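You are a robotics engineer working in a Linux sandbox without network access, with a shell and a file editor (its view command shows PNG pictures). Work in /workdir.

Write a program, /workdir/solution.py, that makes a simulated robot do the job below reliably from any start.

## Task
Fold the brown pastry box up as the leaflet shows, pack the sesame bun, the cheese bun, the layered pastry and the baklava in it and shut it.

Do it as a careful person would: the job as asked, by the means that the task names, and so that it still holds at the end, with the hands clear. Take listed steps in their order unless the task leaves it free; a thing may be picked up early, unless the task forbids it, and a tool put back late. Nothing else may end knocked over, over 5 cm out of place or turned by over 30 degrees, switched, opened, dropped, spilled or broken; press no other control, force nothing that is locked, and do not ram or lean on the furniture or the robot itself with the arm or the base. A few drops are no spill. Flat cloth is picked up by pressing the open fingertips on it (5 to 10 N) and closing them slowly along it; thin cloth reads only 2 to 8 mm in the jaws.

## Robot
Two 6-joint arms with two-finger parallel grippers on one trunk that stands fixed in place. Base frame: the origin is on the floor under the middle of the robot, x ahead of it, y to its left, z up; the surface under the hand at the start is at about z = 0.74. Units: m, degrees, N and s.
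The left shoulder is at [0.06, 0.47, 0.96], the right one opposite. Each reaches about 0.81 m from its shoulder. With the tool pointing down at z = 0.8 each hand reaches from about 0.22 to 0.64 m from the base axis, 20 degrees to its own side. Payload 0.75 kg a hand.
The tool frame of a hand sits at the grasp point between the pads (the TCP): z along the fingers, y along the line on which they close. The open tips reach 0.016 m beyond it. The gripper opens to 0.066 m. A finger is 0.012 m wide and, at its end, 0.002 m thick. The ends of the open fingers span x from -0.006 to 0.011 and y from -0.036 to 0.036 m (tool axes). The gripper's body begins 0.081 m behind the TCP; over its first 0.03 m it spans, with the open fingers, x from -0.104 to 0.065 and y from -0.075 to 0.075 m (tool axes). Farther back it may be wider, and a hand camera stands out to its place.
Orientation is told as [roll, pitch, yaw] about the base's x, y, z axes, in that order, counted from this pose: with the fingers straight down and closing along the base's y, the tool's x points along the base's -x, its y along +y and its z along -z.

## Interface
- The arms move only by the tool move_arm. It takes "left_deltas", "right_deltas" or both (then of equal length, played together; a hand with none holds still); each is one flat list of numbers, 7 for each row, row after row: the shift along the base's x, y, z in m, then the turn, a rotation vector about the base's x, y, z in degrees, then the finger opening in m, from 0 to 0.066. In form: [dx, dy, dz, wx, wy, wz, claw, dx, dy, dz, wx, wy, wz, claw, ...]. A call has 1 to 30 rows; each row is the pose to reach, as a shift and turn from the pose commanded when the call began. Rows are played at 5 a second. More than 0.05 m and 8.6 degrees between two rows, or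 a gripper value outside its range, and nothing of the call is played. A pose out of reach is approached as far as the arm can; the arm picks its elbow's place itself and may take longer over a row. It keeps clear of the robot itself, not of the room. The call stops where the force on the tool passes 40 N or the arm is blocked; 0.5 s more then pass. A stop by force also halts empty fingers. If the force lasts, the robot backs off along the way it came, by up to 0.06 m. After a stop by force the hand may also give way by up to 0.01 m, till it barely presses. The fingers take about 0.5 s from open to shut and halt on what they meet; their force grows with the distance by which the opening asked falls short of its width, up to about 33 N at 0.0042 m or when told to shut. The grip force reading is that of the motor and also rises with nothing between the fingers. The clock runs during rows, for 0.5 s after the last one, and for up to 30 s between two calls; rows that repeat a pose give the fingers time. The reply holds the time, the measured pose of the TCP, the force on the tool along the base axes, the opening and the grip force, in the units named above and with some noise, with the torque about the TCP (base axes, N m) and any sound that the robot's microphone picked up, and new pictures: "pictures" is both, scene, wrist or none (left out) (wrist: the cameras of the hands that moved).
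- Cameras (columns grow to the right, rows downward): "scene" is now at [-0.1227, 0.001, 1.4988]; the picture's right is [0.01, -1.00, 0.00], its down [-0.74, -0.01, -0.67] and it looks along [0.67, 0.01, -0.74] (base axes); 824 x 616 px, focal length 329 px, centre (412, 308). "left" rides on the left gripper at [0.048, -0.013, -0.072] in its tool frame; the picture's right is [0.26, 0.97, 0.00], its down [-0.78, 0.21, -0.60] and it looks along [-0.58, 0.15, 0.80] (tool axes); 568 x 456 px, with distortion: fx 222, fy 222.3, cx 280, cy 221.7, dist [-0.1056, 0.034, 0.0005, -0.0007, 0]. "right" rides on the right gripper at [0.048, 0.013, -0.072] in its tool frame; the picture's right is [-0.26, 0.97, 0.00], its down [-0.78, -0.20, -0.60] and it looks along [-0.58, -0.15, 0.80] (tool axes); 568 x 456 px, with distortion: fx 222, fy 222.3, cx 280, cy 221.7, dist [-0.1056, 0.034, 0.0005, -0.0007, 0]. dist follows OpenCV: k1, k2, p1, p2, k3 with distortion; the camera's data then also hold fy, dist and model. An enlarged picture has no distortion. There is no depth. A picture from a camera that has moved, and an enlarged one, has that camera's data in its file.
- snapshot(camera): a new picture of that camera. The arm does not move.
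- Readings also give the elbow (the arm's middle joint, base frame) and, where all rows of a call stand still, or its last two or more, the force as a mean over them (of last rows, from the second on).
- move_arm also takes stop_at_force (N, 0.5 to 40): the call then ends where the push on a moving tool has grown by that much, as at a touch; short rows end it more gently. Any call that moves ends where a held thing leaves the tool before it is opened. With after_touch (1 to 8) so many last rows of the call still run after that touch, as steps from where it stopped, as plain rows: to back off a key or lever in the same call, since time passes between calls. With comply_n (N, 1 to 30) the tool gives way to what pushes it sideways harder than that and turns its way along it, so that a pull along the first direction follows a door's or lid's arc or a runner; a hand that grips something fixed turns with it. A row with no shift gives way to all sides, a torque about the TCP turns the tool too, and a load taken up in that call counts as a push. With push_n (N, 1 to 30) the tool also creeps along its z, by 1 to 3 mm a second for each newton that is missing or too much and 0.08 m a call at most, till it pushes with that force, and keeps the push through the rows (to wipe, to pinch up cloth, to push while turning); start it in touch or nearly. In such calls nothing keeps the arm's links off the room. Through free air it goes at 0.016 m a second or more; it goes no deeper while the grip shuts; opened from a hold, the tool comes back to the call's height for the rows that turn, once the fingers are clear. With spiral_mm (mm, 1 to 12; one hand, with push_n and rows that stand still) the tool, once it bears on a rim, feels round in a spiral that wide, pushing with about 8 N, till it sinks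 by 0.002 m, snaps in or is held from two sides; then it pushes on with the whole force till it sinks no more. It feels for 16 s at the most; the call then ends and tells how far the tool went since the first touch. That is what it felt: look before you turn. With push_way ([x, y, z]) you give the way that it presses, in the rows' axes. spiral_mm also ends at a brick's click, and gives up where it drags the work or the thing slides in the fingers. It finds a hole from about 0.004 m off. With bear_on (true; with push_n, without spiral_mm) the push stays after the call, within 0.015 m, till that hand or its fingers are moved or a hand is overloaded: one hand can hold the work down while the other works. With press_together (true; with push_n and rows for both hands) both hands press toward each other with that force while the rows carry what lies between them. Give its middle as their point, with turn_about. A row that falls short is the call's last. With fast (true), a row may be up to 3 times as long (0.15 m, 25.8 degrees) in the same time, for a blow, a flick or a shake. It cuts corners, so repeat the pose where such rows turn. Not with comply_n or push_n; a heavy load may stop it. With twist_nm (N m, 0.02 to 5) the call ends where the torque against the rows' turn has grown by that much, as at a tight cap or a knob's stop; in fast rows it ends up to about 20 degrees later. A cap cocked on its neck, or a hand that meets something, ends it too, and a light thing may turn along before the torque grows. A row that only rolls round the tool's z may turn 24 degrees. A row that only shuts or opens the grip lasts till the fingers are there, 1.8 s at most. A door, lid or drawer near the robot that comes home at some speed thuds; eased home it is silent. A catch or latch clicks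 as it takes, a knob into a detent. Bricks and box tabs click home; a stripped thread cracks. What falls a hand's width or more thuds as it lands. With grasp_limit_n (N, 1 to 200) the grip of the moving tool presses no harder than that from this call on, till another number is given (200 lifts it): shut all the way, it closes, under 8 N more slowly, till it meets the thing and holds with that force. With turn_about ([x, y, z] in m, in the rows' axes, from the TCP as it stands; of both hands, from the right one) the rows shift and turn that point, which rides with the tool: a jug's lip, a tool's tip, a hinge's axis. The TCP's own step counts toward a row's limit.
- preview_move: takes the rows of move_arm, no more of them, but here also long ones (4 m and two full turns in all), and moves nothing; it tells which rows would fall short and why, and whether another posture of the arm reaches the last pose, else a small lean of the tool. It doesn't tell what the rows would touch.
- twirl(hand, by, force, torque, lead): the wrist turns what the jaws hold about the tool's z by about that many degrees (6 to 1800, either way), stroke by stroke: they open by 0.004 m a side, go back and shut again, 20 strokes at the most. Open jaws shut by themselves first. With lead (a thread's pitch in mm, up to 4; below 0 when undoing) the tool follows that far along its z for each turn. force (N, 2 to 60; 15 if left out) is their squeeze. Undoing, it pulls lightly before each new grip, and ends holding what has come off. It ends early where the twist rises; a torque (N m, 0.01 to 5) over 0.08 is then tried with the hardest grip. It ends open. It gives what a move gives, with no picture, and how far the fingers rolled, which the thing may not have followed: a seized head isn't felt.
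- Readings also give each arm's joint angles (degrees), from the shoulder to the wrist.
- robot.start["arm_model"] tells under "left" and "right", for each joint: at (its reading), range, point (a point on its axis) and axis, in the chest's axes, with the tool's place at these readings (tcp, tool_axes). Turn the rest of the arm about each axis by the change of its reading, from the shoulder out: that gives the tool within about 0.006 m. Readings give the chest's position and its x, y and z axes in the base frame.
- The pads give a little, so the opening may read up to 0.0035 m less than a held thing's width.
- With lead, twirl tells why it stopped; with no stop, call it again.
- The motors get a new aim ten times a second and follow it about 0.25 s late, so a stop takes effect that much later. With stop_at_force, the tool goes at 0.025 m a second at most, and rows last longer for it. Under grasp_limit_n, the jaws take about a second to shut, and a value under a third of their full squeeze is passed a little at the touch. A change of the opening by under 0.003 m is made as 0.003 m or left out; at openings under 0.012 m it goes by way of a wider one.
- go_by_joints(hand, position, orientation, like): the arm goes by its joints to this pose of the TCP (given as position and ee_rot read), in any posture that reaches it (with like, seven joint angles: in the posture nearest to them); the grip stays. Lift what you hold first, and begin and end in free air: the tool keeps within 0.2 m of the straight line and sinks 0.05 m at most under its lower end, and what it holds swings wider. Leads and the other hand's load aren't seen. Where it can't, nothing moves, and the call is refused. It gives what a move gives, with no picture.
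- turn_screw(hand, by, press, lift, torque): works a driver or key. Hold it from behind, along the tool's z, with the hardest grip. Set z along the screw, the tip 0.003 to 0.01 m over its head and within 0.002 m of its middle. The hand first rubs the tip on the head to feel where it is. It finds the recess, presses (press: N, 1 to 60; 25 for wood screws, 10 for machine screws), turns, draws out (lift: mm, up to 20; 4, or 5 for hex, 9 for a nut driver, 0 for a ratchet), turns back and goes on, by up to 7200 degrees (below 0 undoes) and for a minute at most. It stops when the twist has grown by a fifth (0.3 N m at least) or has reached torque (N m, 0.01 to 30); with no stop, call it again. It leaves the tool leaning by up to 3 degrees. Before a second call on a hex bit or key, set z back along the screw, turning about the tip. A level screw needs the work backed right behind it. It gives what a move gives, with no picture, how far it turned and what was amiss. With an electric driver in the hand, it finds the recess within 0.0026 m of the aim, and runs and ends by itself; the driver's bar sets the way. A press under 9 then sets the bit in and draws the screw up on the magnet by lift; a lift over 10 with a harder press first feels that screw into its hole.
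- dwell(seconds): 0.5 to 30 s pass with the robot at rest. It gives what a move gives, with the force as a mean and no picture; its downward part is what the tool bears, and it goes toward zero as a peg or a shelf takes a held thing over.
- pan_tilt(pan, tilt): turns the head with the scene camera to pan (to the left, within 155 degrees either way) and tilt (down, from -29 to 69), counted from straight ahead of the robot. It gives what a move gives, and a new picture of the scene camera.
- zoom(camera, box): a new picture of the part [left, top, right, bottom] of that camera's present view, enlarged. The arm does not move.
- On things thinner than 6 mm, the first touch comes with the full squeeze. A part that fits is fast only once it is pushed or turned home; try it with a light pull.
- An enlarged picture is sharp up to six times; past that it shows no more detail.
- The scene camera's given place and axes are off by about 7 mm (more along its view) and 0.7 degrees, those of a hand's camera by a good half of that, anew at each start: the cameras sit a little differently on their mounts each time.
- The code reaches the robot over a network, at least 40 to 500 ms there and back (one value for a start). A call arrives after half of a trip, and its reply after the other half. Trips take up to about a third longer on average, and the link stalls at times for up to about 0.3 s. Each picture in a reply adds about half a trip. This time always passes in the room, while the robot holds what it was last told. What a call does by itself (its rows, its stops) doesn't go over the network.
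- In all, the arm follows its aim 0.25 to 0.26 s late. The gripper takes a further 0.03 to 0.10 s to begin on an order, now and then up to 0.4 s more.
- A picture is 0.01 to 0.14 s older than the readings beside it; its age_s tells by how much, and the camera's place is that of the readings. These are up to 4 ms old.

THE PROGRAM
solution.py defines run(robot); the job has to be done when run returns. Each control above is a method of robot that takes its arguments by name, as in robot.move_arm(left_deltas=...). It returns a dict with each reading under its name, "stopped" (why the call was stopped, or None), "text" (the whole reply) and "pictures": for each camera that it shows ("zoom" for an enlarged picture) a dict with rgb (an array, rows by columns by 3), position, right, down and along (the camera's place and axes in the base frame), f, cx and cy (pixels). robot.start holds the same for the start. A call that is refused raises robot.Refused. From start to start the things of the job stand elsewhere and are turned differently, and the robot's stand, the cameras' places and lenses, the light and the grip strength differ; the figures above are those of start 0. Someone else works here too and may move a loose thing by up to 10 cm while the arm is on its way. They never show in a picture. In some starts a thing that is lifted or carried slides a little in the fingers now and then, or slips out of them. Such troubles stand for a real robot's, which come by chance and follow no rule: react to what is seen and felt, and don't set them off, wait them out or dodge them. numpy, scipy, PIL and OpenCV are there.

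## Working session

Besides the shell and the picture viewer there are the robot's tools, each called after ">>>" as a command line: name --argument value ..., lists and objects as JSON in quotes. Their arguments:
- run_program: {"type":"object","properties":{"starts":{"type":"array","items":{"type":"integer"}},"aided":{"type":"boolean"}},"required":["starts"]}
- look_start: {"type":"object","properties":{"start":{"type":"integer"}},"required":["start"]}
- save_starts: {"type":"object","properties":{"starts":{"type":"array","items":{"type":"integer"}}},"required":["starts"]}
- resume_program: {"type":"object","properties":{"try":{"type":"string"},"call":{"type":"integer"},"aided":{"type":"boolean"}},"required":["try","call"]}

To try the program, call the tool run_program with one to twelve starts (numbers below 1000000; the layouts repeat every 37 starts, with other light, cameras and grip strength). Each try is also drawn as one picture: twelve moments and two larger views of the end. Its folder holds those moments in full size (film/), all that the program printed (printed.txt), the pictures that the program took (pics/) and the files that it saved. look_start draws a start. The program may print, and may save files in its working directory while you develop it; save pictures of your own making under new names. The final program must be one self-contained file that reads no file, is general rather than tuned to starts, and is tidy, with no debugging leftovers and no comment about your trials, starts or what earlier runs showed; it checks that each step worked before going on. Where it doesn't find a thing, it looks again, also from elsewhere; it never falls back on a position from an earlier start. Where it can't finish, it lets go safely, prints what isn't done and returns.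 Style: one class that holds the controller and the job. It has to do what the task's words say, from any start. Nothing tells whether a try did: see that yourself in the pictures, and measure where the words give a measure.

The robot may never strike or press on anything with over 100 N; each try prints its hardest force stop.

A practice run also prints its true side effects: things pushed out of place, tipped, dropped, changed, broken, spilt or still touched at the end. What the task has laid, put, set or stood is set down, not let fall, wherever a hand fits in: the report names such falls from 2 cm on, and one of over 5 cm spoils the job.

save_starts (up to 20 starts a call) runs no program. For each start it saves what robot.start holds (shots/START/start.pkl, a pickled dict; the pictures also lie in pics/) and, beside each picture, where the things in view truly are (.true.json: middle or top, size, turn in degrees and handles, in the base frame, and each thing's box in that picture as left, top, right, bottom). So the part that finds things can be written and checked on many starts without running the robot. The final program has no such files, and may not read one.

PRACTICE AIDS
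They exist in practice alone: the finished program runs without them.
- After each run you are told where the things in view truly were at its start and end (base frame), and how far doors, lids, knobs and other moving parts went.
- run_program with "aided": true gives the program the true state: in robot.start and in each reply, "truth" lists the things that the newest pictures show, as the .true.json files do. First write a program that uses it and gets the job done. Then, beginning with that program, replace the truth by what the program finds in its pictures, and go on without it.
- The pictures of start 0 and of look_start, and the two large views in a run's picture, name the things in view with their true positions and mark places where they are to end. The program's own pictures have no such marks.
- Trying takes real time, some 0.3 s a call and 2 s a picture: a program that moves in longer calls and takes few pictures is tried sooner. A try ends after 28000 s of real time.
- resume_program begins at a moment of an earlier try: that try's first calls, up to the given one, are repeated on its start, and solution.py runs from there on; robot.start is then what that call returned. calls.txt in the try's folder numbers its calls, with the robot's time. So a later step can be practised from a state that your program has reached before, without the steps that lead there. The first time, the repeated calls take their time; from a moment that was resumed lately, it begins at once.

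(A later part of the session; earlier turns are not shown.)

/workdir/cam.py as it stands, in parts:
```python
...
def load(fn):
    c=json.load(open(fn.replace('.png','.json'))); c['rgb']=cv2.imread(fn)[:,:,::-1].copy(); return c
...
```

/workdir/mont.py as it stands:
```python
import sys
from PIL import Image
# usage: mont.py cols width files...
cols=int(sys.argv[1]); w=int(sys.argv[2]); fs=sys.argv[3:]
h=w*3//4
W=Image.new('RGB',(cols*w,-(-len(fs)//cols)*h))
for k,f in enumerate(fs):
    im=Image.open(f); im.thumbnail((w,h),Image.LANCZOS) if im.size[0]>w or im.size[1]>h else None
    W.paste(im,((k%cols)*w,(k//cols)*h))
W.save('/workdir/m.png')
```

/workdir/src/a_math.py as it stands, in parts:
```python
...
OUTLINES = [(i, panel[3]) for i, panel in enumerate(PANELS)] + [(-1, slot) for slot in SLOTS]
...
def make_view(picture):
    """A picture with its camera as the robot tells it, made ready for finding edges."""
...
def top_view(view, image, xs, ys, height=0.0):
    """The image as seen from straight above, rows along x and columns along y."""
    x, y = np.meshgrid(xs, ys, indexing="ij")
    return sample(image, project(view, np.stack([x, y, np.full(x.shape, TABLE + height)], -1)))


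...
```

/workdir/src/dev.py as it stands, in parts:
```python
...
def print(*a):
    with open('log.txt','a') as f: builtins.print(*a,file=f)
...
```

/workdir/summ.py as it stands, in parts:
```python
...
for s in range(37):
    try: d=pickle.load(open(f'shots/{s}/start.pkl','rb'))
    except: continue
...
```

```bash
cd /workdir; for f in c10 c13 d3 d7 d8 d11 d12 d13 e1; do echo "### $f"; cat ex/$f.py; done; cat hm.py
```

```text
### c10
def experiment(b):
    b.peek()
    b.press_down(RIGHT,-0.0,-0.04,b.reaching(RIGHT,[b.at(0.0,-0.04)],0,(0,-30)),16)
    for e in (1,-1):
        hinge,out=vec(e*SIDE_X,0.01,0),e*X
        R=b.leaning(e*8,0,90); finger=int(np.sign(R[:,1]@b.way(*out)))
        b.hover(LEFT,b.at(e*0.115,0.01,0.042),R,0.05,finger)
        b.sweep(LEFT,hinge,out,0.044,np.linspace(70,136,8),((70,110),(0.05,0.02)),hold=1); b.peek('136')
        for a,f in (((145,5),(152,8),(158,12),(163,16),(165,20)) if e>0 else ((150,10),(163,16))):
            b.sweep(LEFT,hinge,out,0.044,[a],force=f,hold=3); b.peek(str((a,f)))
        b.move({LEFT:{}},hold=10,pictures='wrist'); b.peek('held')
        b.sweep(LEFT,hinge,out,0.046,(150,135,120,105,90,80),force=0)
        b.lift(LEFT); b.peek('side')
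    b.park(LEFT,RIGHT); b.peek(); b.mark('ears')
### c13
def experiment(b):
    b.quiet=True
    b.press_down(RIGHT,0.0,-0.19,b.leaning(0,-30,-90),16,0.05); b.peek()
    for e,f,top in ((1,1,158),(-1,1,158),(1,-1,154),(-1,-1,154)):
        b.fold_ear(e,f,top); b.peek('ear')
    b.park(LEFT,RIGHT); b.peek()
    b.press_down(LEFT,0,0.02,b.leaning(0,22,90),16,0.04); b.peek(); b.mark('front')
    for k in range(3):
        b.raise_front(); b.peek('raised')
        if b.folds[FRONT]>45: break
    b.slide(flat_pose(.35,.14,0),12); b.peek('slid')
    b.mark('roll'); b.quiet=False
    b.roll_inner_wall(); b.park(LEFT,RIGHT); b.peek('done'); b.mark('back')
### d3
def experiment(b):
    b.quiet=False
    b.hover(LEFT,b.at(0.0,-0.088,0.026),b.rolled(0,0),0.03,0)
    for lim in (5,10,20,33):
        b.move({LEFT:dict(gap=0)},hold=5,grasp_limit_n=lim); b.peek('grip %d'%lim)
        b.move({LEFT:dict(p=b.at(0,-0.088,0.014),push=b.way(0,0,-min(lim,15)))},step=0.003,hold=2); b.peek('down')
        b.move({LEFT:[dict(push=NONE),dict(gap=0.03),{},dict(p=b.at(0,-0.088,0.026))]},step=0.005,hold=1); b.peek('off')
        if b.folds[TOP]>80: break
    b.lift(LEFT); b.park(LEFT); b.peek('home'); b.mark('back')
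### d7
def experiment(b):
    b.quiet=False
    def fork(e,angle,t=45,r0=.035,y0=.286,depth=0):
        folds=b.folds.copy(); folds[WING[e]]=angle; c,s=cos_sin(t); along=vec(-e*s,-c,0)
        return b.on_panel(WING[e],folds,vec(e*(LID_X+r0),y0,0)+along*depth,along,-e*Z)
    b.park(LEFT); b.peek()
    for e in (-1,1):
        rest=b.folds[WING[e]]
        b.hover(LEFT,**fork(e,rest,depth=-.035),gap=0.03,height=0.27)
        b.move({LEFT:[fork(e,rest),dict(gap=0.0)]},step=0.02,hold=4,grasp_limit_n=200); b.glance('grip')
        for a in ((np.linspace(rest,135,9)[1:]),(142,150),(156,),(162,)):
            b.move({LEFT:[fork(e,x) for x in a]},twist=8.2,hold=2); b.glance(str(a[-1]))
        b.move({LEFT:{}},hold=8)
        back=[fork(e,x) for x in np.linspace(162,90,10)[1:]]
        b.move({LEFT:back+[dict(gap=0.016),{},fork(e,90,depth=-.04)]},twist=8.2); b.peek('off')
    b.park(LEFT); b.peek(); b.mark('flap')
### d8
def on_flap(b,a,bw,lid,depth=0):
    folds=b.folds.copy(); folds[[FLAP,BACK,LID]]=a,bw,lid
    return b.on_panel(FLAP,folds,vec(0,LID_END+.026-depth,0),-Y,-Z)
def experiment(b):
    b.quiet=False
    a0,bw,lid=b.folds[[FLAP,BACK,LID]]
    b.hover(LEFT,**on_flap(b,a0,bw,lid,-.04),gap=0.04,height=0.25)
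    b.move({LEFT:[on_flap(b,a0,bw,lid),dict(gap=0.0)]},step=0.02,hold=4,grasp_limit_n=200); b.glance('grip')
    low=lambda a: (np.interp(a,(60,120),(bw,30)),np.interp(a,(60,120),(lid,10)))
    for aa in (np.linspace(a0,60,12)[1:],np.linspace(60,120,8)[1:],(130,140),(146,)):
        b.move({LEFT:[on_flap(b,a,*low(a)) for a in aa]},twist=8.2,hold=2); b.glance(str(aa[-1]))
    b.move({LEFT:{}},hold=8)
    b.move({LEFT:[on_flap(b,a,*low(a)) for a in np.linspace(146,80,9)[1:]]+[dict(gap=0.03),{},on_flap(b,80,*low(80),-.04)]},twist=8.2); b.peek('off')
    b.lift(LEFT,height=.3); b.park(LEFT); b.peek(); b.mark('pack')
### d11
def experiment(b):
    b.quiet=False
    for f in (22,28):
        b.move({RIGHT:dict(push=-f*Z)},hold=3); b.glance('top %d'%f); print(b.true_fold(TOP))
    b.move({RIGHT:[dict(push=NONE),dict(p=b.at(0,-.087,.07)),dict(p=b.at(0,-.081,.07)),dict(p=b.at(0,-.081,.0585))]},step=.005,hold=1)
    for f in (15,22,28):
        b.move({RIGHT:dict(push=-f*Z)},hold=3); b.glance('top %d'%f); print(b.true_fold(TOP))
    b.park(RIGHT); b.peek(); print(b.true_fold(TOP))
    b.press_down(LEFT,0,0.0,b.leaning(0,10,90),12,0.05)
    b.slide(flat_pose(.35,.10,0),12); b.park(LEFT); b.peek()
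    b.call('snapshot',camera=SCENE)
    b.mark('slid')
    for name,(x,y,lean) in (('sesame bun',(.031,.038,27)),('layered pastry',(-.036,.043,20)),('cheese bun',(-.031,-.03,5)),('baklava',(.038,-.035,12))):
        t=b.T[name]; c=np.array(t['centre']); w=t['size'][0]
        long=turn((t['yaw']+90)*Z)@X; long*=np.sign(long@(shoulder(RIGHT)-c))
        R=tool_axes(-(Z+long*np.tan(np.radians(lean))),np.cross(Z,long))
        tip=vec(c[0],c[1],c[2]-.002)+R[:,2]*.006
        b.hover(RIGHT,tip+.035*Z,R,FULL_GAP,0,height=.1)
        b.call('snapshot',camera=RIGHT)
        b.move({RIGHT:dict(p=tip)},step=.012,hold=1)
        b.move({RIGHT:dict(gap=0.0)},hold=6,grasp_limit_n=4); print('grip',b.gap(RIGHT),b.reading['right_gripper_force'])
        g=b.gap(RIGHT)
        b.move({RIGHT:dict(p=tip+.075*Z)},carrying=True,pictures='wrist')
        R=b.leaning(0,-lean,-90); tip=b.at(x,y,t['size'][2]/2+.003)+R[:,2]*.006
        b.travel({RIGHT:dict(p=tip+.07*Z,R=R)},carrying=True,hold=1); b.settle(RIGHT)
        b.move({RIGHT:dict(p=tip+.002*Z)},step=.015,hold=2,carrying=True)
        b.move({RIGHT:dict(gap=g+.01)},hold=2)
        b.move({RIGHT:dict(p=tip+.08*Z)},step=.02); b.glance(name)
        print(name,b.in_box(np.array(b.T[name]['centre']))*1e3,b.T[name]['yaw'],b.T[name]['tilt'])
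    b.park(RIGHT); b.peek(); b.mark('packed')
### d12
def experiment(b):
    b.quiet=False
    for name,(x,y,lean) in (('sesame bun',(.031,.026,28)),('layered pastry',(-.036,.036,24)),('cheese bun',(-.031,-.033,5)),('baklava',(.038,-.039,12))):
        t=b.T[name]; c=np.array(t['centre']); w=t['size'][0]
        long=turn((t['yaw']+90)*Z)@X; long*=np.sign(long@(shoulder(RIGHT)-c))
        R=tool_axes(-(Z+long*np.tan(np.radians(lean))),np.cross(Z,long))
        tip=vec(c[0],c[1],c[2]-.002)+R[:,2]*.006
        b.hover(RIGHT,tip+.035*Z,R,FULL_GAP,0,height=.1)
        b.call('snapshot',camera=RIGHT)
        b.move({RIGHT:dict(p=tip)},step=.012,hold=1)
        b.move({RIGHT:dict(gap=0.0)},hold=6,grasp_limit_n=2.5); print('grip',b.gap(RIGHT),b.reading['right_gripper_force'])
        g=b.gap(RIGHT)
        b.move({RIGHT:dict(p=tip+.075*Z)},carrying=True,pictures='wrist')
        spot=b.at(x,y,t['size'][2]/2+.003)
        R=b.reaching(RIGHT,[spot,spot+.07*Z],-90,(0,-lean),.592); tip=spot+R[:,2]*.006; print('lean',np.degrees(np.arctan((R[:,2]@b.box[:3,:3])[:2]/R[2,2])))
        b.travel({RIGHT:dict(p=tip+.07*Z,R=R)},carrying=True,hold=1); b.settle(RIGHT)
        b.move({RIGHT:dict(p=tip+.002*Z)},step=.015,hold=2,carrying=True)
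        b.move({RIGHT:dict(gap=w+.008)},hold=2)
        b.move({RIGHT:dict(p=tip+.08*Z)},step=.02); b.glance(name)
        print(name,b.in_box(np.array(b.T[name]['centre']))*1e3,b.T[name]['yaw'],b.T[name]['tilt'],b.T[name]['size'])
    b.park(RIGHT); b.peek(); b.mark('packed')
### d13
def on_lid(b,bw,lid,d,lean,off=0):
    folds=b.folds.copy(); folds[[BACK,LID]]=bw,lid
    T=panel_poses(b.box,folds)[LID]; R=b.leaning(0,lean,90)
    return dict(p=apply(T,vec(0,LID_START+d,-CARD/2-off-TIP_HALF_WIDTH*abs(R[:,0]@T[:3,2]))),R=R)
def on_flap(b,lid,a,r,off=0):
    folds=b.folds.copy(); folds[[BACK,LID,FLAP]]=90,lid,a
    T=panel_poses(b.box,folds)[FLAP]; R=b.leaning(0,-50,-90)
    return dict(p=apply(T,vec(0,LID_END+r,-CARD/2-off-TIP_HALF_WIDTH*abs(R[:,0]@T[:3,2]))),R=R)
def experiment(b):
    b.quiet=False
    b.hover(RIGHT,b.at(0,-.108,.03),b.leaning(0,-50,-90),.05,0); b.move({RIGHT:dict(p=b.at(0,-.0975,.03))},hold=1)
    bw,lid=b.folds[[BACK,LID]]
    s=on_lid(b,bw,lid,.15,60,.02); out=s['p']-.05*s['R'][:,2]
    b.hover(LEFT,out,s['R'],.04,0,height=.2); b.hands[LEFT].trim*=0
    b.move({LEFT:[s]})
    for path in (((bw,lid,.13,60),(45,25,.10,50),(58,28,.07,40),(68,28,.04,32)),((80,30,.025,25),),((90,32,.025,20),),((90,45,.03,15),(90,52,.05,15),(90,60,.09,15),(90,68,.12,15),)):
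        b.move({LEFT:[on_lid(b,*p) for p in path]},step=.02,hold=1); b.glance(str(path[-1]))
    b.settle(LEFT); b.move({LEFT:{}},hold=1); b.peek()
    b.mark('tuck')
    b.move({RIGHT:[dict(p=b.at(0,-.115,.035)),dict(p=b.at(0,-.125,.08)),on_flap(b,68,78,.034,.008)]},step=.02,hold=1); b.settle(RIGHT)
    b.move({RIGHT:[on_flap(b,68,a,.034) for a in (80,90,100,110,120)]},step=.008,hold=1); b.glance('pushed')
    b.move({LEFT:[on_lid(b,90,l,.12,15) for l in (72,76,80)],RIGHT:[on_flap(b,72,120,.034),on_flap(b,76,120,.027)]},step=.005,hold=1); b.glance('80')
    b.move({RIGHT:[dict(p=b.at(0,-.11,.075)),dict(p=b.at(0,-.15,.12))]}); b.glance('left alone')
    b.move({LEFT:[on_lid(b,90,l,.15,15) for l in (85,90)]},step=.005,hold=2); b.glance('down')
    b.mark('down')
    for f in (4,10,18):
        b.move({LEFT:[on_lid(b,90,91,.15,15),dict(push=-f*Z)]},hold=4,step=.005); b.glance('pressed %d'%f)
        b.move({LEFT:[dict(push=NONE),on_lid(b,90,82,.15,15)]},step=.003,hold=10); b.glance('eased')
        if b.true_fold(LID)>88: break
    b.lift(LEFT); b.park(LEFT,RIGHT); b.peek('free')
    for k in range(2):
        b.call('dwell',seconds=20); b.glance()
### e1
def experiment(b):
    b.quiet=True; t0=time.process_time()
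    b.park(LEFT,RIGHT); b.calibrate(); print('cpu',time.process_time()-t0)
    out={'T':dict(b.T),'box':b.box,'views':[]}
    def keep(v,tag): out['views'].append(dict(tag=tag,pose=v.pose,focal=v.focal,centre=v.centre,lens=v.lens,png=cv2.imencode('.png',v.rgb)[1],tip=b.tip(RIGHT)))
    keep(b.view(SCENE,b.head),'head'); keep(b.box_view(),'box')
    N=('sesame bun','cheese bun','layered pastry','baklava'); c=np.mean([b.T[n]['centre'] for n in N],0)
    keep(b.scene_view(c+np.array([[x,y,0] for x in(-.17,.17) for y in (-.17,.17)])),'pan')
    for n in N[::3]+N[1:2]:
        t=b.T[n]; c=np.array(t['centre']); long=turn((t['yaw']+90)*Z)@X; long*=np.sign(long@(shoulder(RIGHT)-c))
        for lean,sg in ((l,s) for l in (10,20,30,40) for s in (1,-1)):
            R=tool_axes(-(Z+long*np.tan(np.radians(lean))),sg*np.cross(Z,long)); q=b.posture(RIGHT,c+.075*Z,R,.066)
            if q is not None and abs(q[5])<2.9 and q[2]>.6 and c[0]-R[0,2]*.13-R[0,0]*.1<.62: break
        else: continue
        r=b.travel({RIGHT:dict(p=c+.075*Z,R=R,gap=.066)},hold=2,pictures='wrist'); keep(b.view(RIGHT,r['pictures'][RIGHT]),n)
    pickle.dump(out,open('data.pkl','wb'))
    b.park(RIGHT)
    for h,pts in ((LEFT,((0,.25),(0,-.05))),(RIGHT,((0,-.15),))):
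        for x,y in pts:
            R=b.reaching(h,[b.at(x,y)],45 if h==LEFT else 20); b.press_down(h,x,y,R,6); b.move({h:{}},hold=2); print('touch',h,y,'%.1f'%(b.miss(h)[2]*1e3),b.reading[h+'_ft_force'])
        b.park(h)
    b.peek('end')
# dev: offline hand model + clearance checks
import glob,numpy as np
from scipy.spatial import cKDTree
exec(''.join(open(p).read() for p in sorted(glob.glob('src/[a-z]_*.py'))))
np.set_printoptions(precision=1,suppress=True,linewidth=200)
def blk(x,y,z,h=0.006):
    g=np.stack(np.meshgrid(*[np.linspace(a,b,max(2,int((b-a)/h)+1)) for a,b in (x,y,z)],indexing='ij'),-1)
    m=np.ones(g.shape[:3],bool); m[1:-1,1:-1,1:-1]=False; return g[m]
BODY=np.vstack([blk((-.033,.033),(-.075,.075),(-.125,-.097)),blk((-.035,.035),(-.035,.035),(-.24,-.125)),blk((-.104,-.06),(-.023,.023),(-.16,-.105)),blk((-.06,-.03),(-.02,.02),(-.175,-.15)),blk((.04,.065),(-.022,.022),(-.11,-.088))])
def fingers(gap):
    out=[]
    for d in np.arange(0,.097,.004):
        w=min(.005+d*.3,.028); t=min(.002+d*.42,.024)
        for s in (1,-1):
            out+= [(x,s*(gap/2+y),-d) for x in np.linspace(-w,w,2+int(w/.003)) for y in (0,t)]
    return np.array(out)
def cloud(p,R,gap,finger=0,body=False):
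    pts=BODY if body else np.vstack([BODY,fingers(gap)])
    return p+(pts-[0,finger*gap/2,0])@R.T
def dist(a,b): return cKDTree(a).query(b)[0].min()
def job(x=.36,y=.17,yaw=0):
    b=PastryBoxJob.__new__(PastryBoxJob); b.box=flat_pose(x,y,yaw); b.folds=np.zeros(15); b.joint_offset={h:np.zeros(6) for h in MIRROR}
    b.hands={h:SimpleNamespace(finger=0) for h in MIRROR}; return b
def card(b,folds=None,only=None):
    P=panel_poses(b.box,b.folds if folds is None else folds); g=np.stack(np.meshgrid(np.arange(-.14,.14,.003),np.arange(-.21,.37,.003)),-1).reshape(-1,2); l=panel_at(g)
    return np.vstack([apply(P[i],np.c_[g[l==i],np.zeros((l==i).sum())]) for i in (only or range(15))])
def qq(b,h,p,R,gap=0):
    q=b.posture(h,p,R,gap); return None if q is None else np.round(np.degrees(q)).astype(int)
```

```bash
cd /workdir; for s in 1 3 4 6 12 13 14 16 17 18; do echo "### $s"; grep -v '^shot' runs/070_start$s/log.txt | cut -c1-200 | tail -22; done
```

```text
### 1
cal cost 19.5 [0.6 1.  1.  1.2 1.3 1.6 1.4 1.1 0.6 1.5 0.8 0.8 1.7]
left [-0.2 -0.   0.2  1.1  0.8  0.6] [ 1.5  0.9 -2.8 -0.3 -0.4 -0.3]
right [ 0.5 -0.2  0.5 -2.7  1.2  1.5] [ 1.6 -0.4 -4.1  0.2  0.2  0.2]
scene [ -0.6  11.4 -29.4   0.9   0.1  -0.2]
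  > cal [17] true [0.452, 0.129, 0.741] -12.0 tilt 0 est-true [-5.5 -2.4] -12.2  
cpu 11.597690858
touch left 0.25 -0.2 [-5.5, 0.8, 14.7]
touch left -0.05 0.4 [-5.1, 5.3, 11.2]
touch right -0.15 0.9 [0.4, 0.3, 13.3]
  > end [41] true [0.455, 0.128, 0.742] -12.0 tilt 0 est-true [-5.6 -2.6] -12.2 q 0.99 
### 3
cal cost 21.7 [0.6 0.8 1.3 0.6 2.3 1.5 1.  0.9 0.6 0.5 1.4 0.9 0.9]
left [-1.2  0.1 -0.5  2.6  2.7 -5.6] [-3.2 -1.3  0.1 -0.3 -0.1  0.1]
right [ 1.6  0.1 -0.1 -3.7 -0.1  1.3] [-0.9 -0.1 -3.  -0.4  0.   0.1]
scene [ 4.2 10.5 -9.6  0.2 -0.2  0.2]
  > cal [17] true [0.373, 0.034, 0.741] -3.0 tilt 0 est-true [-3.6 -1.2] -2.6  
cpu 9.274445716
touch left 0.25 0.9 [0.0, -0.2, 9.8]
touch left -0.05 -0.4 [-1.8, 3.3, 10.2]
touch right -0.15 1.8 [-4.7, -5.0, 14.3]
  > end [41] true [0.372, 0.04, 0.742] -3.0 tilt 0 est-true [-4.1 -1.5] -2.6 q 0.99 
### 4
Traceback (most recent call last):
  File "solution.py", line 1092, in run
    try: experiment(b)
         ~~~~~~~~~~^^^
  File "solution.py", line 1100, in experiment
    b.park(LEFT,RIGHT); b.calibrate(); print('cpu',time.process_time()-t0)
                        ~~~~~~~~~~~^^
  File "solution.py", line 1087, in calibrate
    super().calibrate(); print('cal cost %.1f'%s.sol[0],s.sol[2])
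    ~~~~~~~~~~~~~~~~~^^
  File "solution.py", line 677, in calibrate
    shots = [self.measure_shot(*self.find_blank())]
                                ~~~~~~~~~~~~~~~^^
  File "solution.py", line 659, in find_blank
    raise Setback("the flat box is not in sight")
<run_path>.Setback: the flat box is not in sight

### 6
cal cost 17.3 [0.4 1.1 0.5 0.5 1.1 0.9 1.6 1.7 0.6 2.  0.7 1.  0.9]
left [ 0.5  0.3 -0.4  0.5 -1.7  0.8] [ -1.   -0.9 -13.1  -0.2   0.3   0.2]
right [-0.4  0.2 -0.2 -1.   1.3 -0.6] [ 1.9 -2.6  1.5  0.2  0.1  0. ]
scene [ 1.1  2.3  4.3 -0.1 -0.2  0.7]
  > cal [17] true [0.328, 0.223, 0.741] 7.0 tilt 0 est-true [ 3.  -4.1] 6.4  
cpu 8.44074416
touch left 0.25 1.0 [-2.0, -0.8, 19.4]
touch left -0.05 1.1 [-3.9, 5.3, 17.9]
touch right -0.15 1.0 [-2.2, 0.1, 10.8]
  > end [41] true [0.332, 0.218, 0.742] 7.0 tilt 0 est-true [ 3.6 -4.7] 6.6 q 0.98 
### 12
  > cal [17] true [0.358, 0.095, 0.741] 25.0 tilt 0 est-true [-3.3 -1.3] 25.0  
cpu 7.268184784
STOPPED None ["left hand out of reach, approached as far as the arm can: row 2 (row 2: the arm would meet the robot's body; short by 0.003 m and 0.0 degrees)"]
Traceback (most recent call last):
  File "solution.py", line 1092, in run
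    try: experiment(b)
         ~~~~~~~~~~^^^
  File "solution.py", line 1117, in experiment
    R=b.reaching(h,[b.at(x,y)],45 if h==LEFT else 20); b.press_down(h,x,y,R,6); b.move({h:{}},hold=2); print('touch',h,y,'%.1f'%(b.miss(h)[2]*1e3),b.reading[h+'_ft_force'])
                                                       ~~~~~~~~~~~~^^^^^^^^^^^
  File "solution.py", line 755, in press_down
    self.move({hand: [dict(p=spot), dict(push=-force / 2 * Z), dict(push=-force * Z)]}, step=0.005)
    ~~~~~~~~~^^^^^^^^^^^^^^^^^^^^^^^^^^^^^^^^^^^^^^^^^^^^^^^^^^^^^^^^^^^^^^^^^^^^^^^^^^^^^^^^^^^^^^
  File "solution.py", line 1051, in move
    try: return super().move(paths,**kw)
                ~~~~~~~~~~~~^^^^^^^^^^^^
  File "solution.py", line 494, in move
    reply = self.play([dict(zip(rows, poses)) for poses in zip(*(poses for poses, _ in planned.values()))], **options)
  File "solution.py", line 530, in play
    raise Setback(f"the arm was stopped: {reply['stopped'] or 'out of reach'}")
<run_path>.Setback: the arm was stopped: out of reach

### 13
cal cost 17.0 [0.3 1.2 1.3 1.  1.2 1.6 0.8 0.6 0.9 1.3 1.  1.2 2.3]
left [ 0.   0.3 -0.5  0.5 -0.4  3.2] [ 4.2 -3.1 -2.7  0.2 -0.1 -0.2]
right [ 0.3  0.   0.2 -2.3 -0.1  1.7] [ 4.1  0.  -3.5 -0.2 -0.1 -0.1]
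scene [ 0.9  6.5 -6.7  0.2  0.5  0.7]
  > cal [17] true [0.521, 0.216, 0.741] 9.0 tilt 0 est-true [ 2.7 -2.2] 8.9  
cpu 8.618238883
touch left 0.25 0.4 [-4.1, -0.9, 14.7]
touch left -0.05 0.8 [-3.5, 2.3, 11.1]
touch right -0.15 1.2 [-1.4, -0.2, 8.0]
  > end [41] true [0.523, 0.215, 0.742] 9.0 tilt 0 est-true [ 1.9 -2.6] 8.6 q 0.99 
### 14
cal cost 26.6 [0.4 1.6 2.1 1.3 1.  1.9 1.2 1.1 1.5 1.1 1.8 1.  1.3]
left [-0.9 -0.6  0.6  3.6 -1.9 -0.8] [ 0.8 -4.9 -0.2 -0.1  0.1  0.1]
right [-2.1 -0.2 -0.1  4.1  1.6 -0.5] [-3.7 -0.9  0.8 -0.3  0.2  0.2]
scene [ 4.  -8.7 -2.   0.2  0.2  1.1]
  > cal [17] true [0.384, 0.146, 0.741] 28.0 tilt 0 est-true [ 3.5 -3.2] 27.8  
cpu 9.391603992999999
touch left 0.25 1.5 [-3.1, 2.8, 26.4]
touch left -0.05 1.6 [-0.6, 1.8, 10.7]
touch right -0.15 1.3 [-0.7, -1.0, 11.6]
  > end [41] true [0.384, 0.147, 0.742] 28.0 tilt 0 est-true [ 3.6 -3.6] 27.8 q 0.98 
### 16
  > cal [17] true [0.282, 0.054, 0.741] 11.0 tilt 0 est-true [-0.7 -0.4] 11.0  
cpu 7.444802010999999
STOPPED None ["left hand out of reach, approached as far as the arm can: row 2 (row 2: the arm would meet the robot's body; short by 0.003 m and 0.0 degrees)"]
Traceback (most recent call last):
  File "solution.py", line 1092, in run
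    try: experiment(b)
         ~~~~~~~~~~^^^
  File "solution.py", line 1117, in experiment
    R=b.reaching(h,[b.at(x,y)],45 if h==LEFT else 20); b.press_down(h,x,y,R,6); b.move({h:{}},hold=2); print('touch',h,y,'%.1f'%(b.miss(h)[2]*1e3),b.reading[h+'_ft_force'])
                                                       ~~~~~~~~~~~~^^^^^^^^^^^
  File "solution.py", line 755, in press_down
    self.move({hand: [dict(p=spot), dict(push=-force / 2 * Z), dict(push=-force * Z)]}, step=0.005)
    ~~~~~~~~~^^^^^^^^^^^^^^^^^^^^^^^^^^^^^^^^^^^^^^^^^^^^^^^^^^^^^^^^^^^^^^^^^^^^^^^^^^^^^^^^^^^^^^
  File "solution.py", line 1051, in move
    try: return super().move(paths,**kw)
                ~~~~~~~~~~~~^^^^^^^^^^^^
  File "solution.py", line 494, in move
    reply = self.play([dict(zip(rows, poses)) for poses in zip(*(poses for poses, _ in planned.values()))], **options)
  File "solution.py", line 530, in play
    raise Setback(f"the arm was stopped: {reply['stopped'] or 'out of reach'}")
<run_path>.Setback: the arm was stopped: out of reach

### 17
cal cost 19.7 [0.3 1.1 1.  0.8 1.2 1.6 2.4 1.5 0.9 1.1 0.8 1.6 1.3]
left [-0.7  0.2 -0.7  3.   0.2  0.1] [-1.2 -1.7 -0.4  0.4 -0.2 -0.2]
right [ 1.2  0.4 -0.  -5.   0.4 -0.2] [-1.3  2.   0.6  0.5 -0.1 -0.1]
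scene [ 6.3  3.6 -8.7 -0.1  0.4 -0.1]
  > cal [17] true [0.344, 0.017, 0.741] -29.0 tilt 0 est-true [-0.1 -4. ] -29.1  
cpu 9.595886503
touch left 0.25 1.7 [-1.1, 1.4, 12.8]
touch left -0.05 -0.2 [-3.8, 7.8, 11.8]
touch right -0.15 0.9 [-0.6, -1.9, 13.5]
  > end [41] true [0.346, 0.011, 0.742] -29.0 tilt 0 est-true [-0.3 -4.1] -29.0 q 0.98 
### 18
cal cost 23.0 [0.7 1.8 3.1 1.5 1.2 0.9 1.8 0.7 0.4 1.6 1.1 1.  0.7]
left [ 0.3  0.1  0.2 -1.   1.2 -3.7] [ 0.9 -2.8 -1.3  0.4  0.1  0.1]
right [ 1.4  0.5 -0.3 -3.4  0.8  1.7] [-2.3 -2.7  4.1  0.4 -0.2 -0.1]
scene [  4.4   3.3 -18.    0.    0.    0.2]
  > cal [17] true [0.267, 0.122, 0.741] -8.0 tilt 0 est-true [-7.   0.2] -8.0  
cpu 8.947866227999999
touch left 0.25 0.5 [-0.5, -1.5, 13.9]
touch left -0.05 1.6 [-2.6, 5.5, 16.8]
touch right -0.15 0.3 [-2.7, -3.6, 14.1]
  > end [41] true [0.267, 0.123, 0.742] -8.0 tilt 0 est-true [-6.3  0.2] -7.7 q 0.95 
```

```bash
cd /workdir; ls runs/070_start4 runs/070_start4/pics; cat runs/070_start4/calls.txt; python3 mont.py 2 800 runs/070_start4/pics/*scene*.png runs/070_start4/pics/*zoom*.png
```

```text
runs/070_start4:
calls.txt
film
film.png
joints.txt
log.txt
pics
printed.txt
solution.py

runs/070_start4/pics:
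000_left.json
000_left.png
000_right.json
000_right.png
000_scene.json
000_scene.png
002_scene.json
002_scene.png
003_zoom.json
003_zoom.png
1 4.2 s move_arm
2 5.8 s pan_tilt
3 6.9 s zoom
```

View /workdir/m.png

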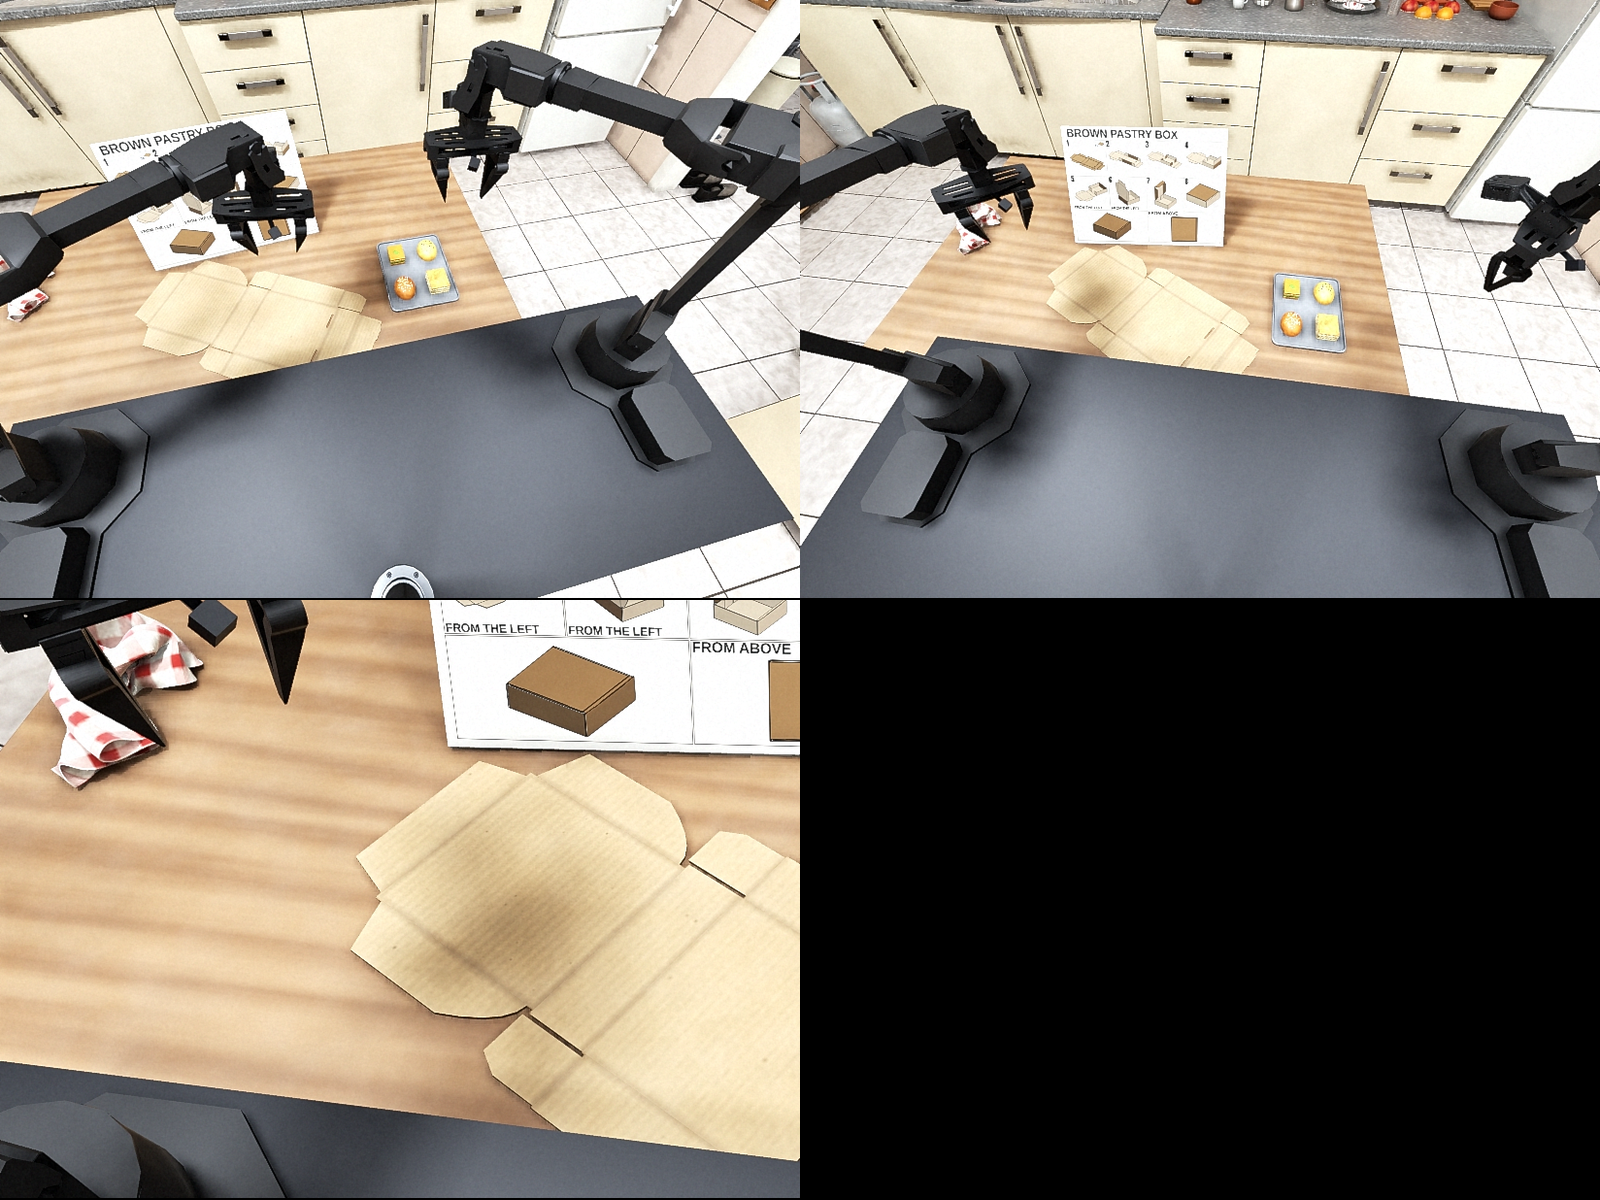

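```bash
cd /workdir; cat > t16.py <<'E'
import pickle,json,glob,numpy as np,cv2
for s in (1,3,6,12,13,14,16,17,18):
    d=pickle.load(open(f'runs/070_start{s}/data.pkl','rb'))
    T0={}
    for f in glob.glob(f'shots/{s}/pics/*.true.json'):
        j=json.load(open(f)); j=j if isinstance(j,list) else j.get('things',j)
        for t in j: T0[t['name']]=t
    out=[]
    for n,t in d['T'].items():
        if n in T0 and 'centre' in t and 'centre' in T0[n]:
            m=np.linalg.norm(np.array(t['centre'])-T0[n]['centre'])
            if m>.002: out.append((n,round(m,3)))
    print(s,out,[v['tag'] for v in d['views']],{k:v for k,v in d['T'].get('pastry box leaflet',{}).items() if k in('centre','size','yaw','tilt')})
    for v in d['views']:
        cv2.imwrite(f'/tmp/v{s}_{v["tag"].split()[0]}.png',cv2.imdecode(v['png'],1)[...,::-1])
print(d['T'].keys())
E
python3 t16.py; python3 mont.py 3 520 /tmp/v{1,3,6,12,13,14,16,17,18}_pan.png
```

```text
1 [] ['head', 'box', 'pan', 'sesame bun', 'baklava', 'cheese bun'] {}
3 [] ['head', 'box', 'pan', 'sesame bun', 'baklava', 'cheese bun'] {}
6 [] ['head', 'box', 'pan', 'sesame bun', 'baklava', 'cheese bun'] {}
12 [] ['head', 'box', 'pan', 'sesame bun', 'baklava', 'cheese bun'] {}
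13 [] ['head', 'box', 'pan', 'sesame bun', 'baklava', 'cheese bun'] {}
14 [] ['head', 'box', 'pan', 'sesame bun', 'baklava', 'cheese bun'] {}
16 [] ['head', 'box', 'pan', 'sesame bun', 'baklava', 'cheese bun'] {'centre': [0.608, 0.119, 0.873], 'size': [0.42, 0.193, 0.265], 'yaw': -85.0, 'tilt': 0}
17 [] ['head', 'box', 'pan', 'sesame bun', 'baklava', 'cheese bun'] {}
18 [] ['head', 'box', 'pan', 'sesame bun', 'baklava', 'cheese bun'] {}
dict_keys(['brown pastry box', 'sesame bun', 'inside', 'cheese bun', 'layered pastry', 'baklava', 'right side', 'right front ear', 'right back ear', 'front wall', 'back wall', 'inner wall', 'wall top', 'pastry pan', 'left side', 'left back ear', 'lid flap', 'lid', 'right lid wing', 'left lid wing', 'left front ear'])
```

View /workdir/m.png

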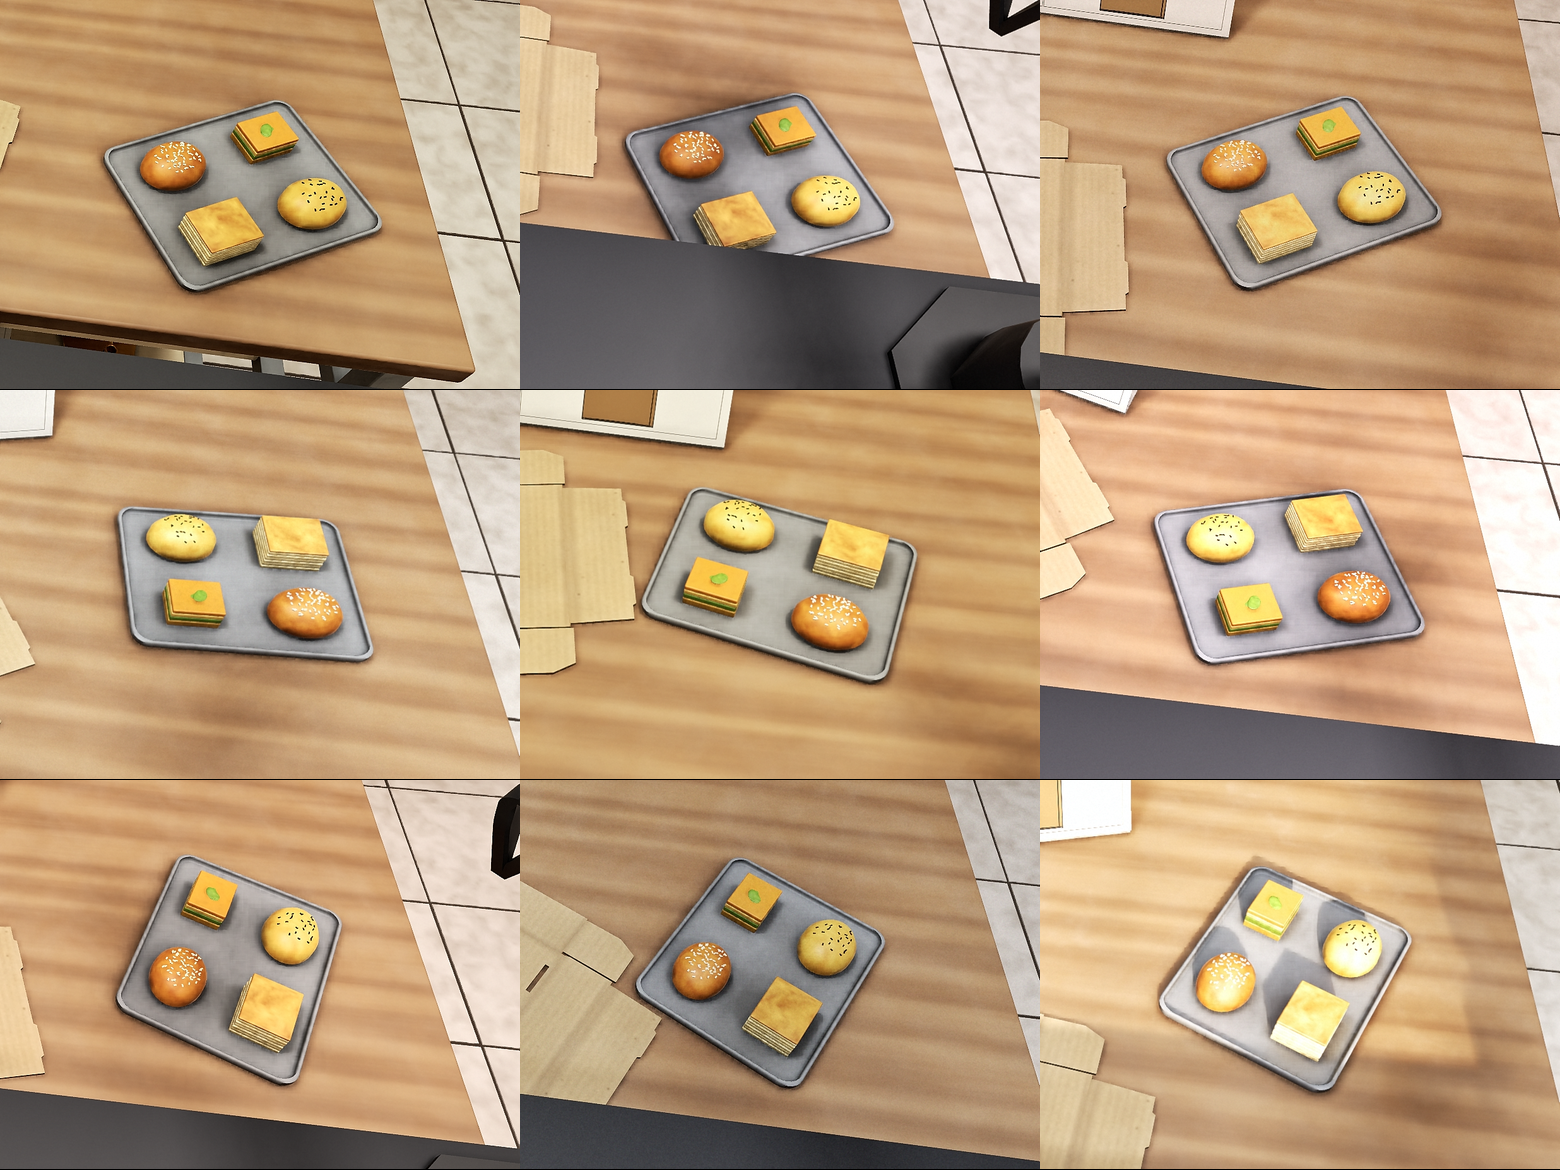

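```bash
cd /workdir; python3 mont.py 4 400 /tmp/v{1,3,14,18}_sesame.png /tmp/v{1,3,14,18}_baklava.png /tmp/v{6,13,17,18}_cheese.png
```

```text
(no output)
```

View /workdir/m.png

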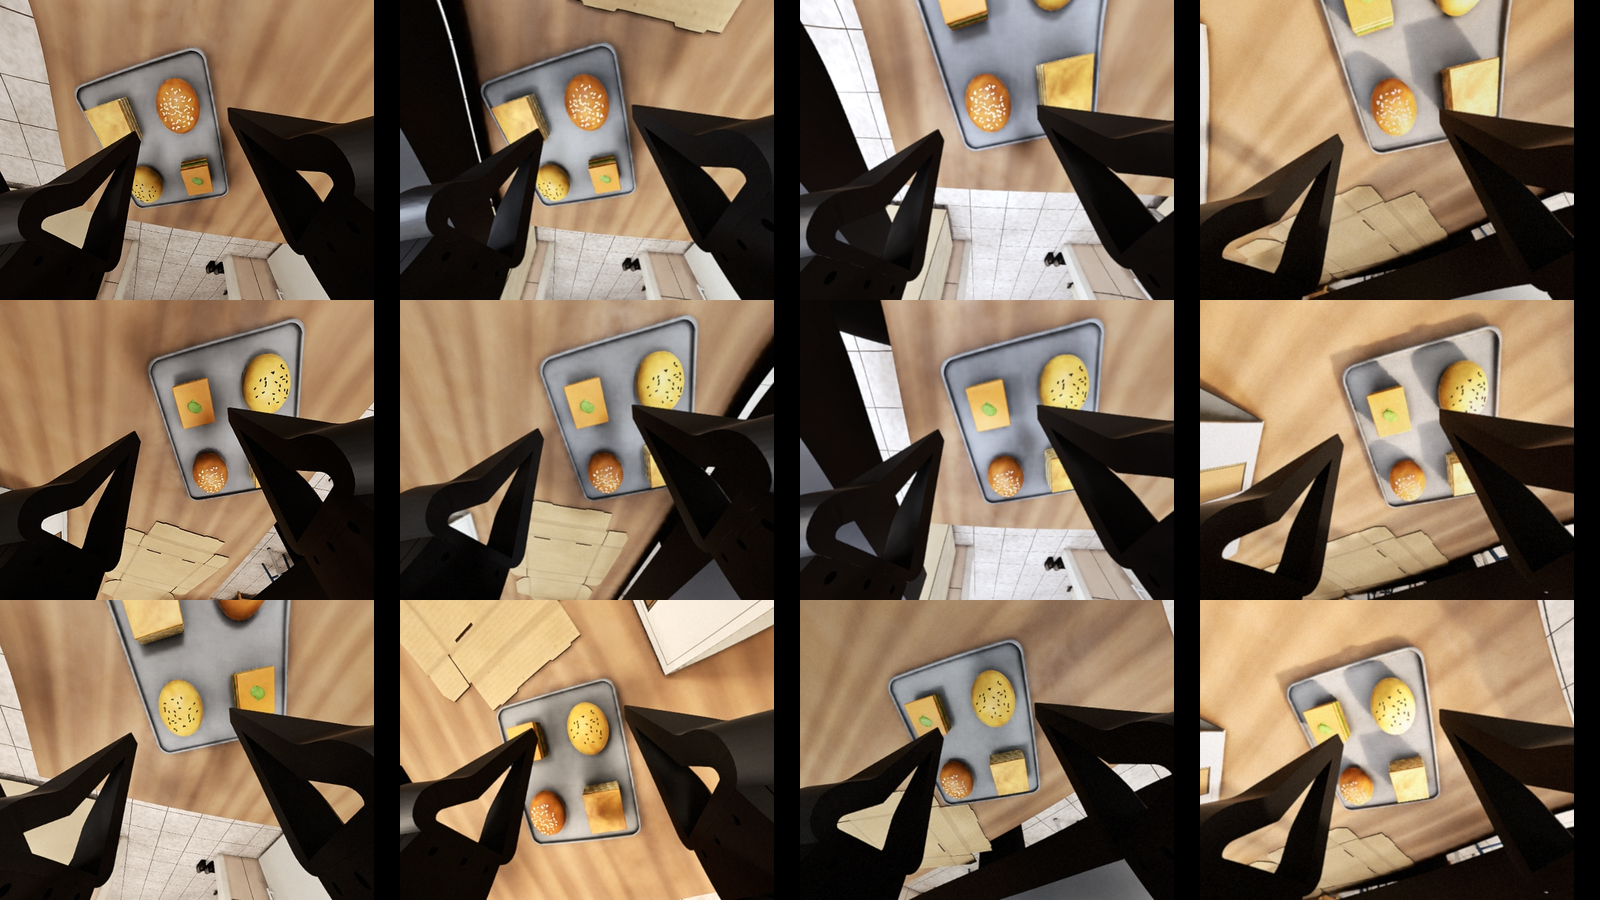

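```bash
cd /workdir; cat > pv.py <<'E'
from hm import *
import json,pickle
def load(path):
    j=json.load(open(path.replace('.png','.json'))); j=dict(j); j['rgb']=cv2.imread(path)[...,::-1].copy()
    for k,a in (('f','focal'),('f','fx')):
        if k not in j and a in j: j[k]=j[a]
    return make_view(j)
def kept(v):
    w=make_view(dict(rgb=cv2.imdecode(v['png'],1),position=v['pose'][:3,3],right=v['pose'][:3,0],down=v['pose'][:3,1],along=v['pose'][:3,2],f=v['focal'][0],fy=v['focal'][1],cx=v['centre'][0]+.5,cy=v['centre'][1]+.5,dist=v['lens'])); return w
def true(s):
    T={}
    for f in glob.glob(f'shots/{s}/pics/*.true.json'):
        j=json.load(open(f)); j=j if isinstance(j,list) else j.get('things',j)
        for t in j: T[t['name']]=t
    return T
def start(s): return make_view(pickle.load(open(f'shots/{s}/start.pkl','rb'))['pictures']['scene'])
E
cat runs/070_start4/pics/002_scene.json; cat > t17.py <<'E'
from pv import *
xs,ys=np.arange(.8,.1,-.003),np.arange(.65,-.5,-.003)
ims=[]
for s in range(20):
    f=glob.glob(f'runs/070_start{s}/pics/002_scene.png')
    v=load(f[0]) if f else start(s)
    im=top_view(v,v.rgb,xs,ys)[...,::-1].copy()
    for (x,y),c in (((.35,.17),(255,0,0)),):
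        for i,o in OUTLINES:
            p=np.array(o)+(x,y); cv2.polylines(im,[np.c_[(.65-p[:,1])/.003,(.8-p[:,0])/.003].astype(np.int32)],True,c,1)
    cv2.putText(im,str(s),(5,20),0,.7,(0,0,255),2); ims.append(im)
cv2.imwrite('m.png',np.vstack([np.hstack(ims[i:i+4]) for i in range(0,20,4)]))
E
python3 t17.py
```

```text
{"position": [-0.1299, 0.0109, 1.4902], "right": [0.1402, -0.9901, 0.0], "down": [-0.8014, -0.1135, -0.5872], "along": [0.5814, 0.0823, -0.8094], "f": 369.6, "cx": 412.0, "cy": 308.0, "age_s": 0.107}
```

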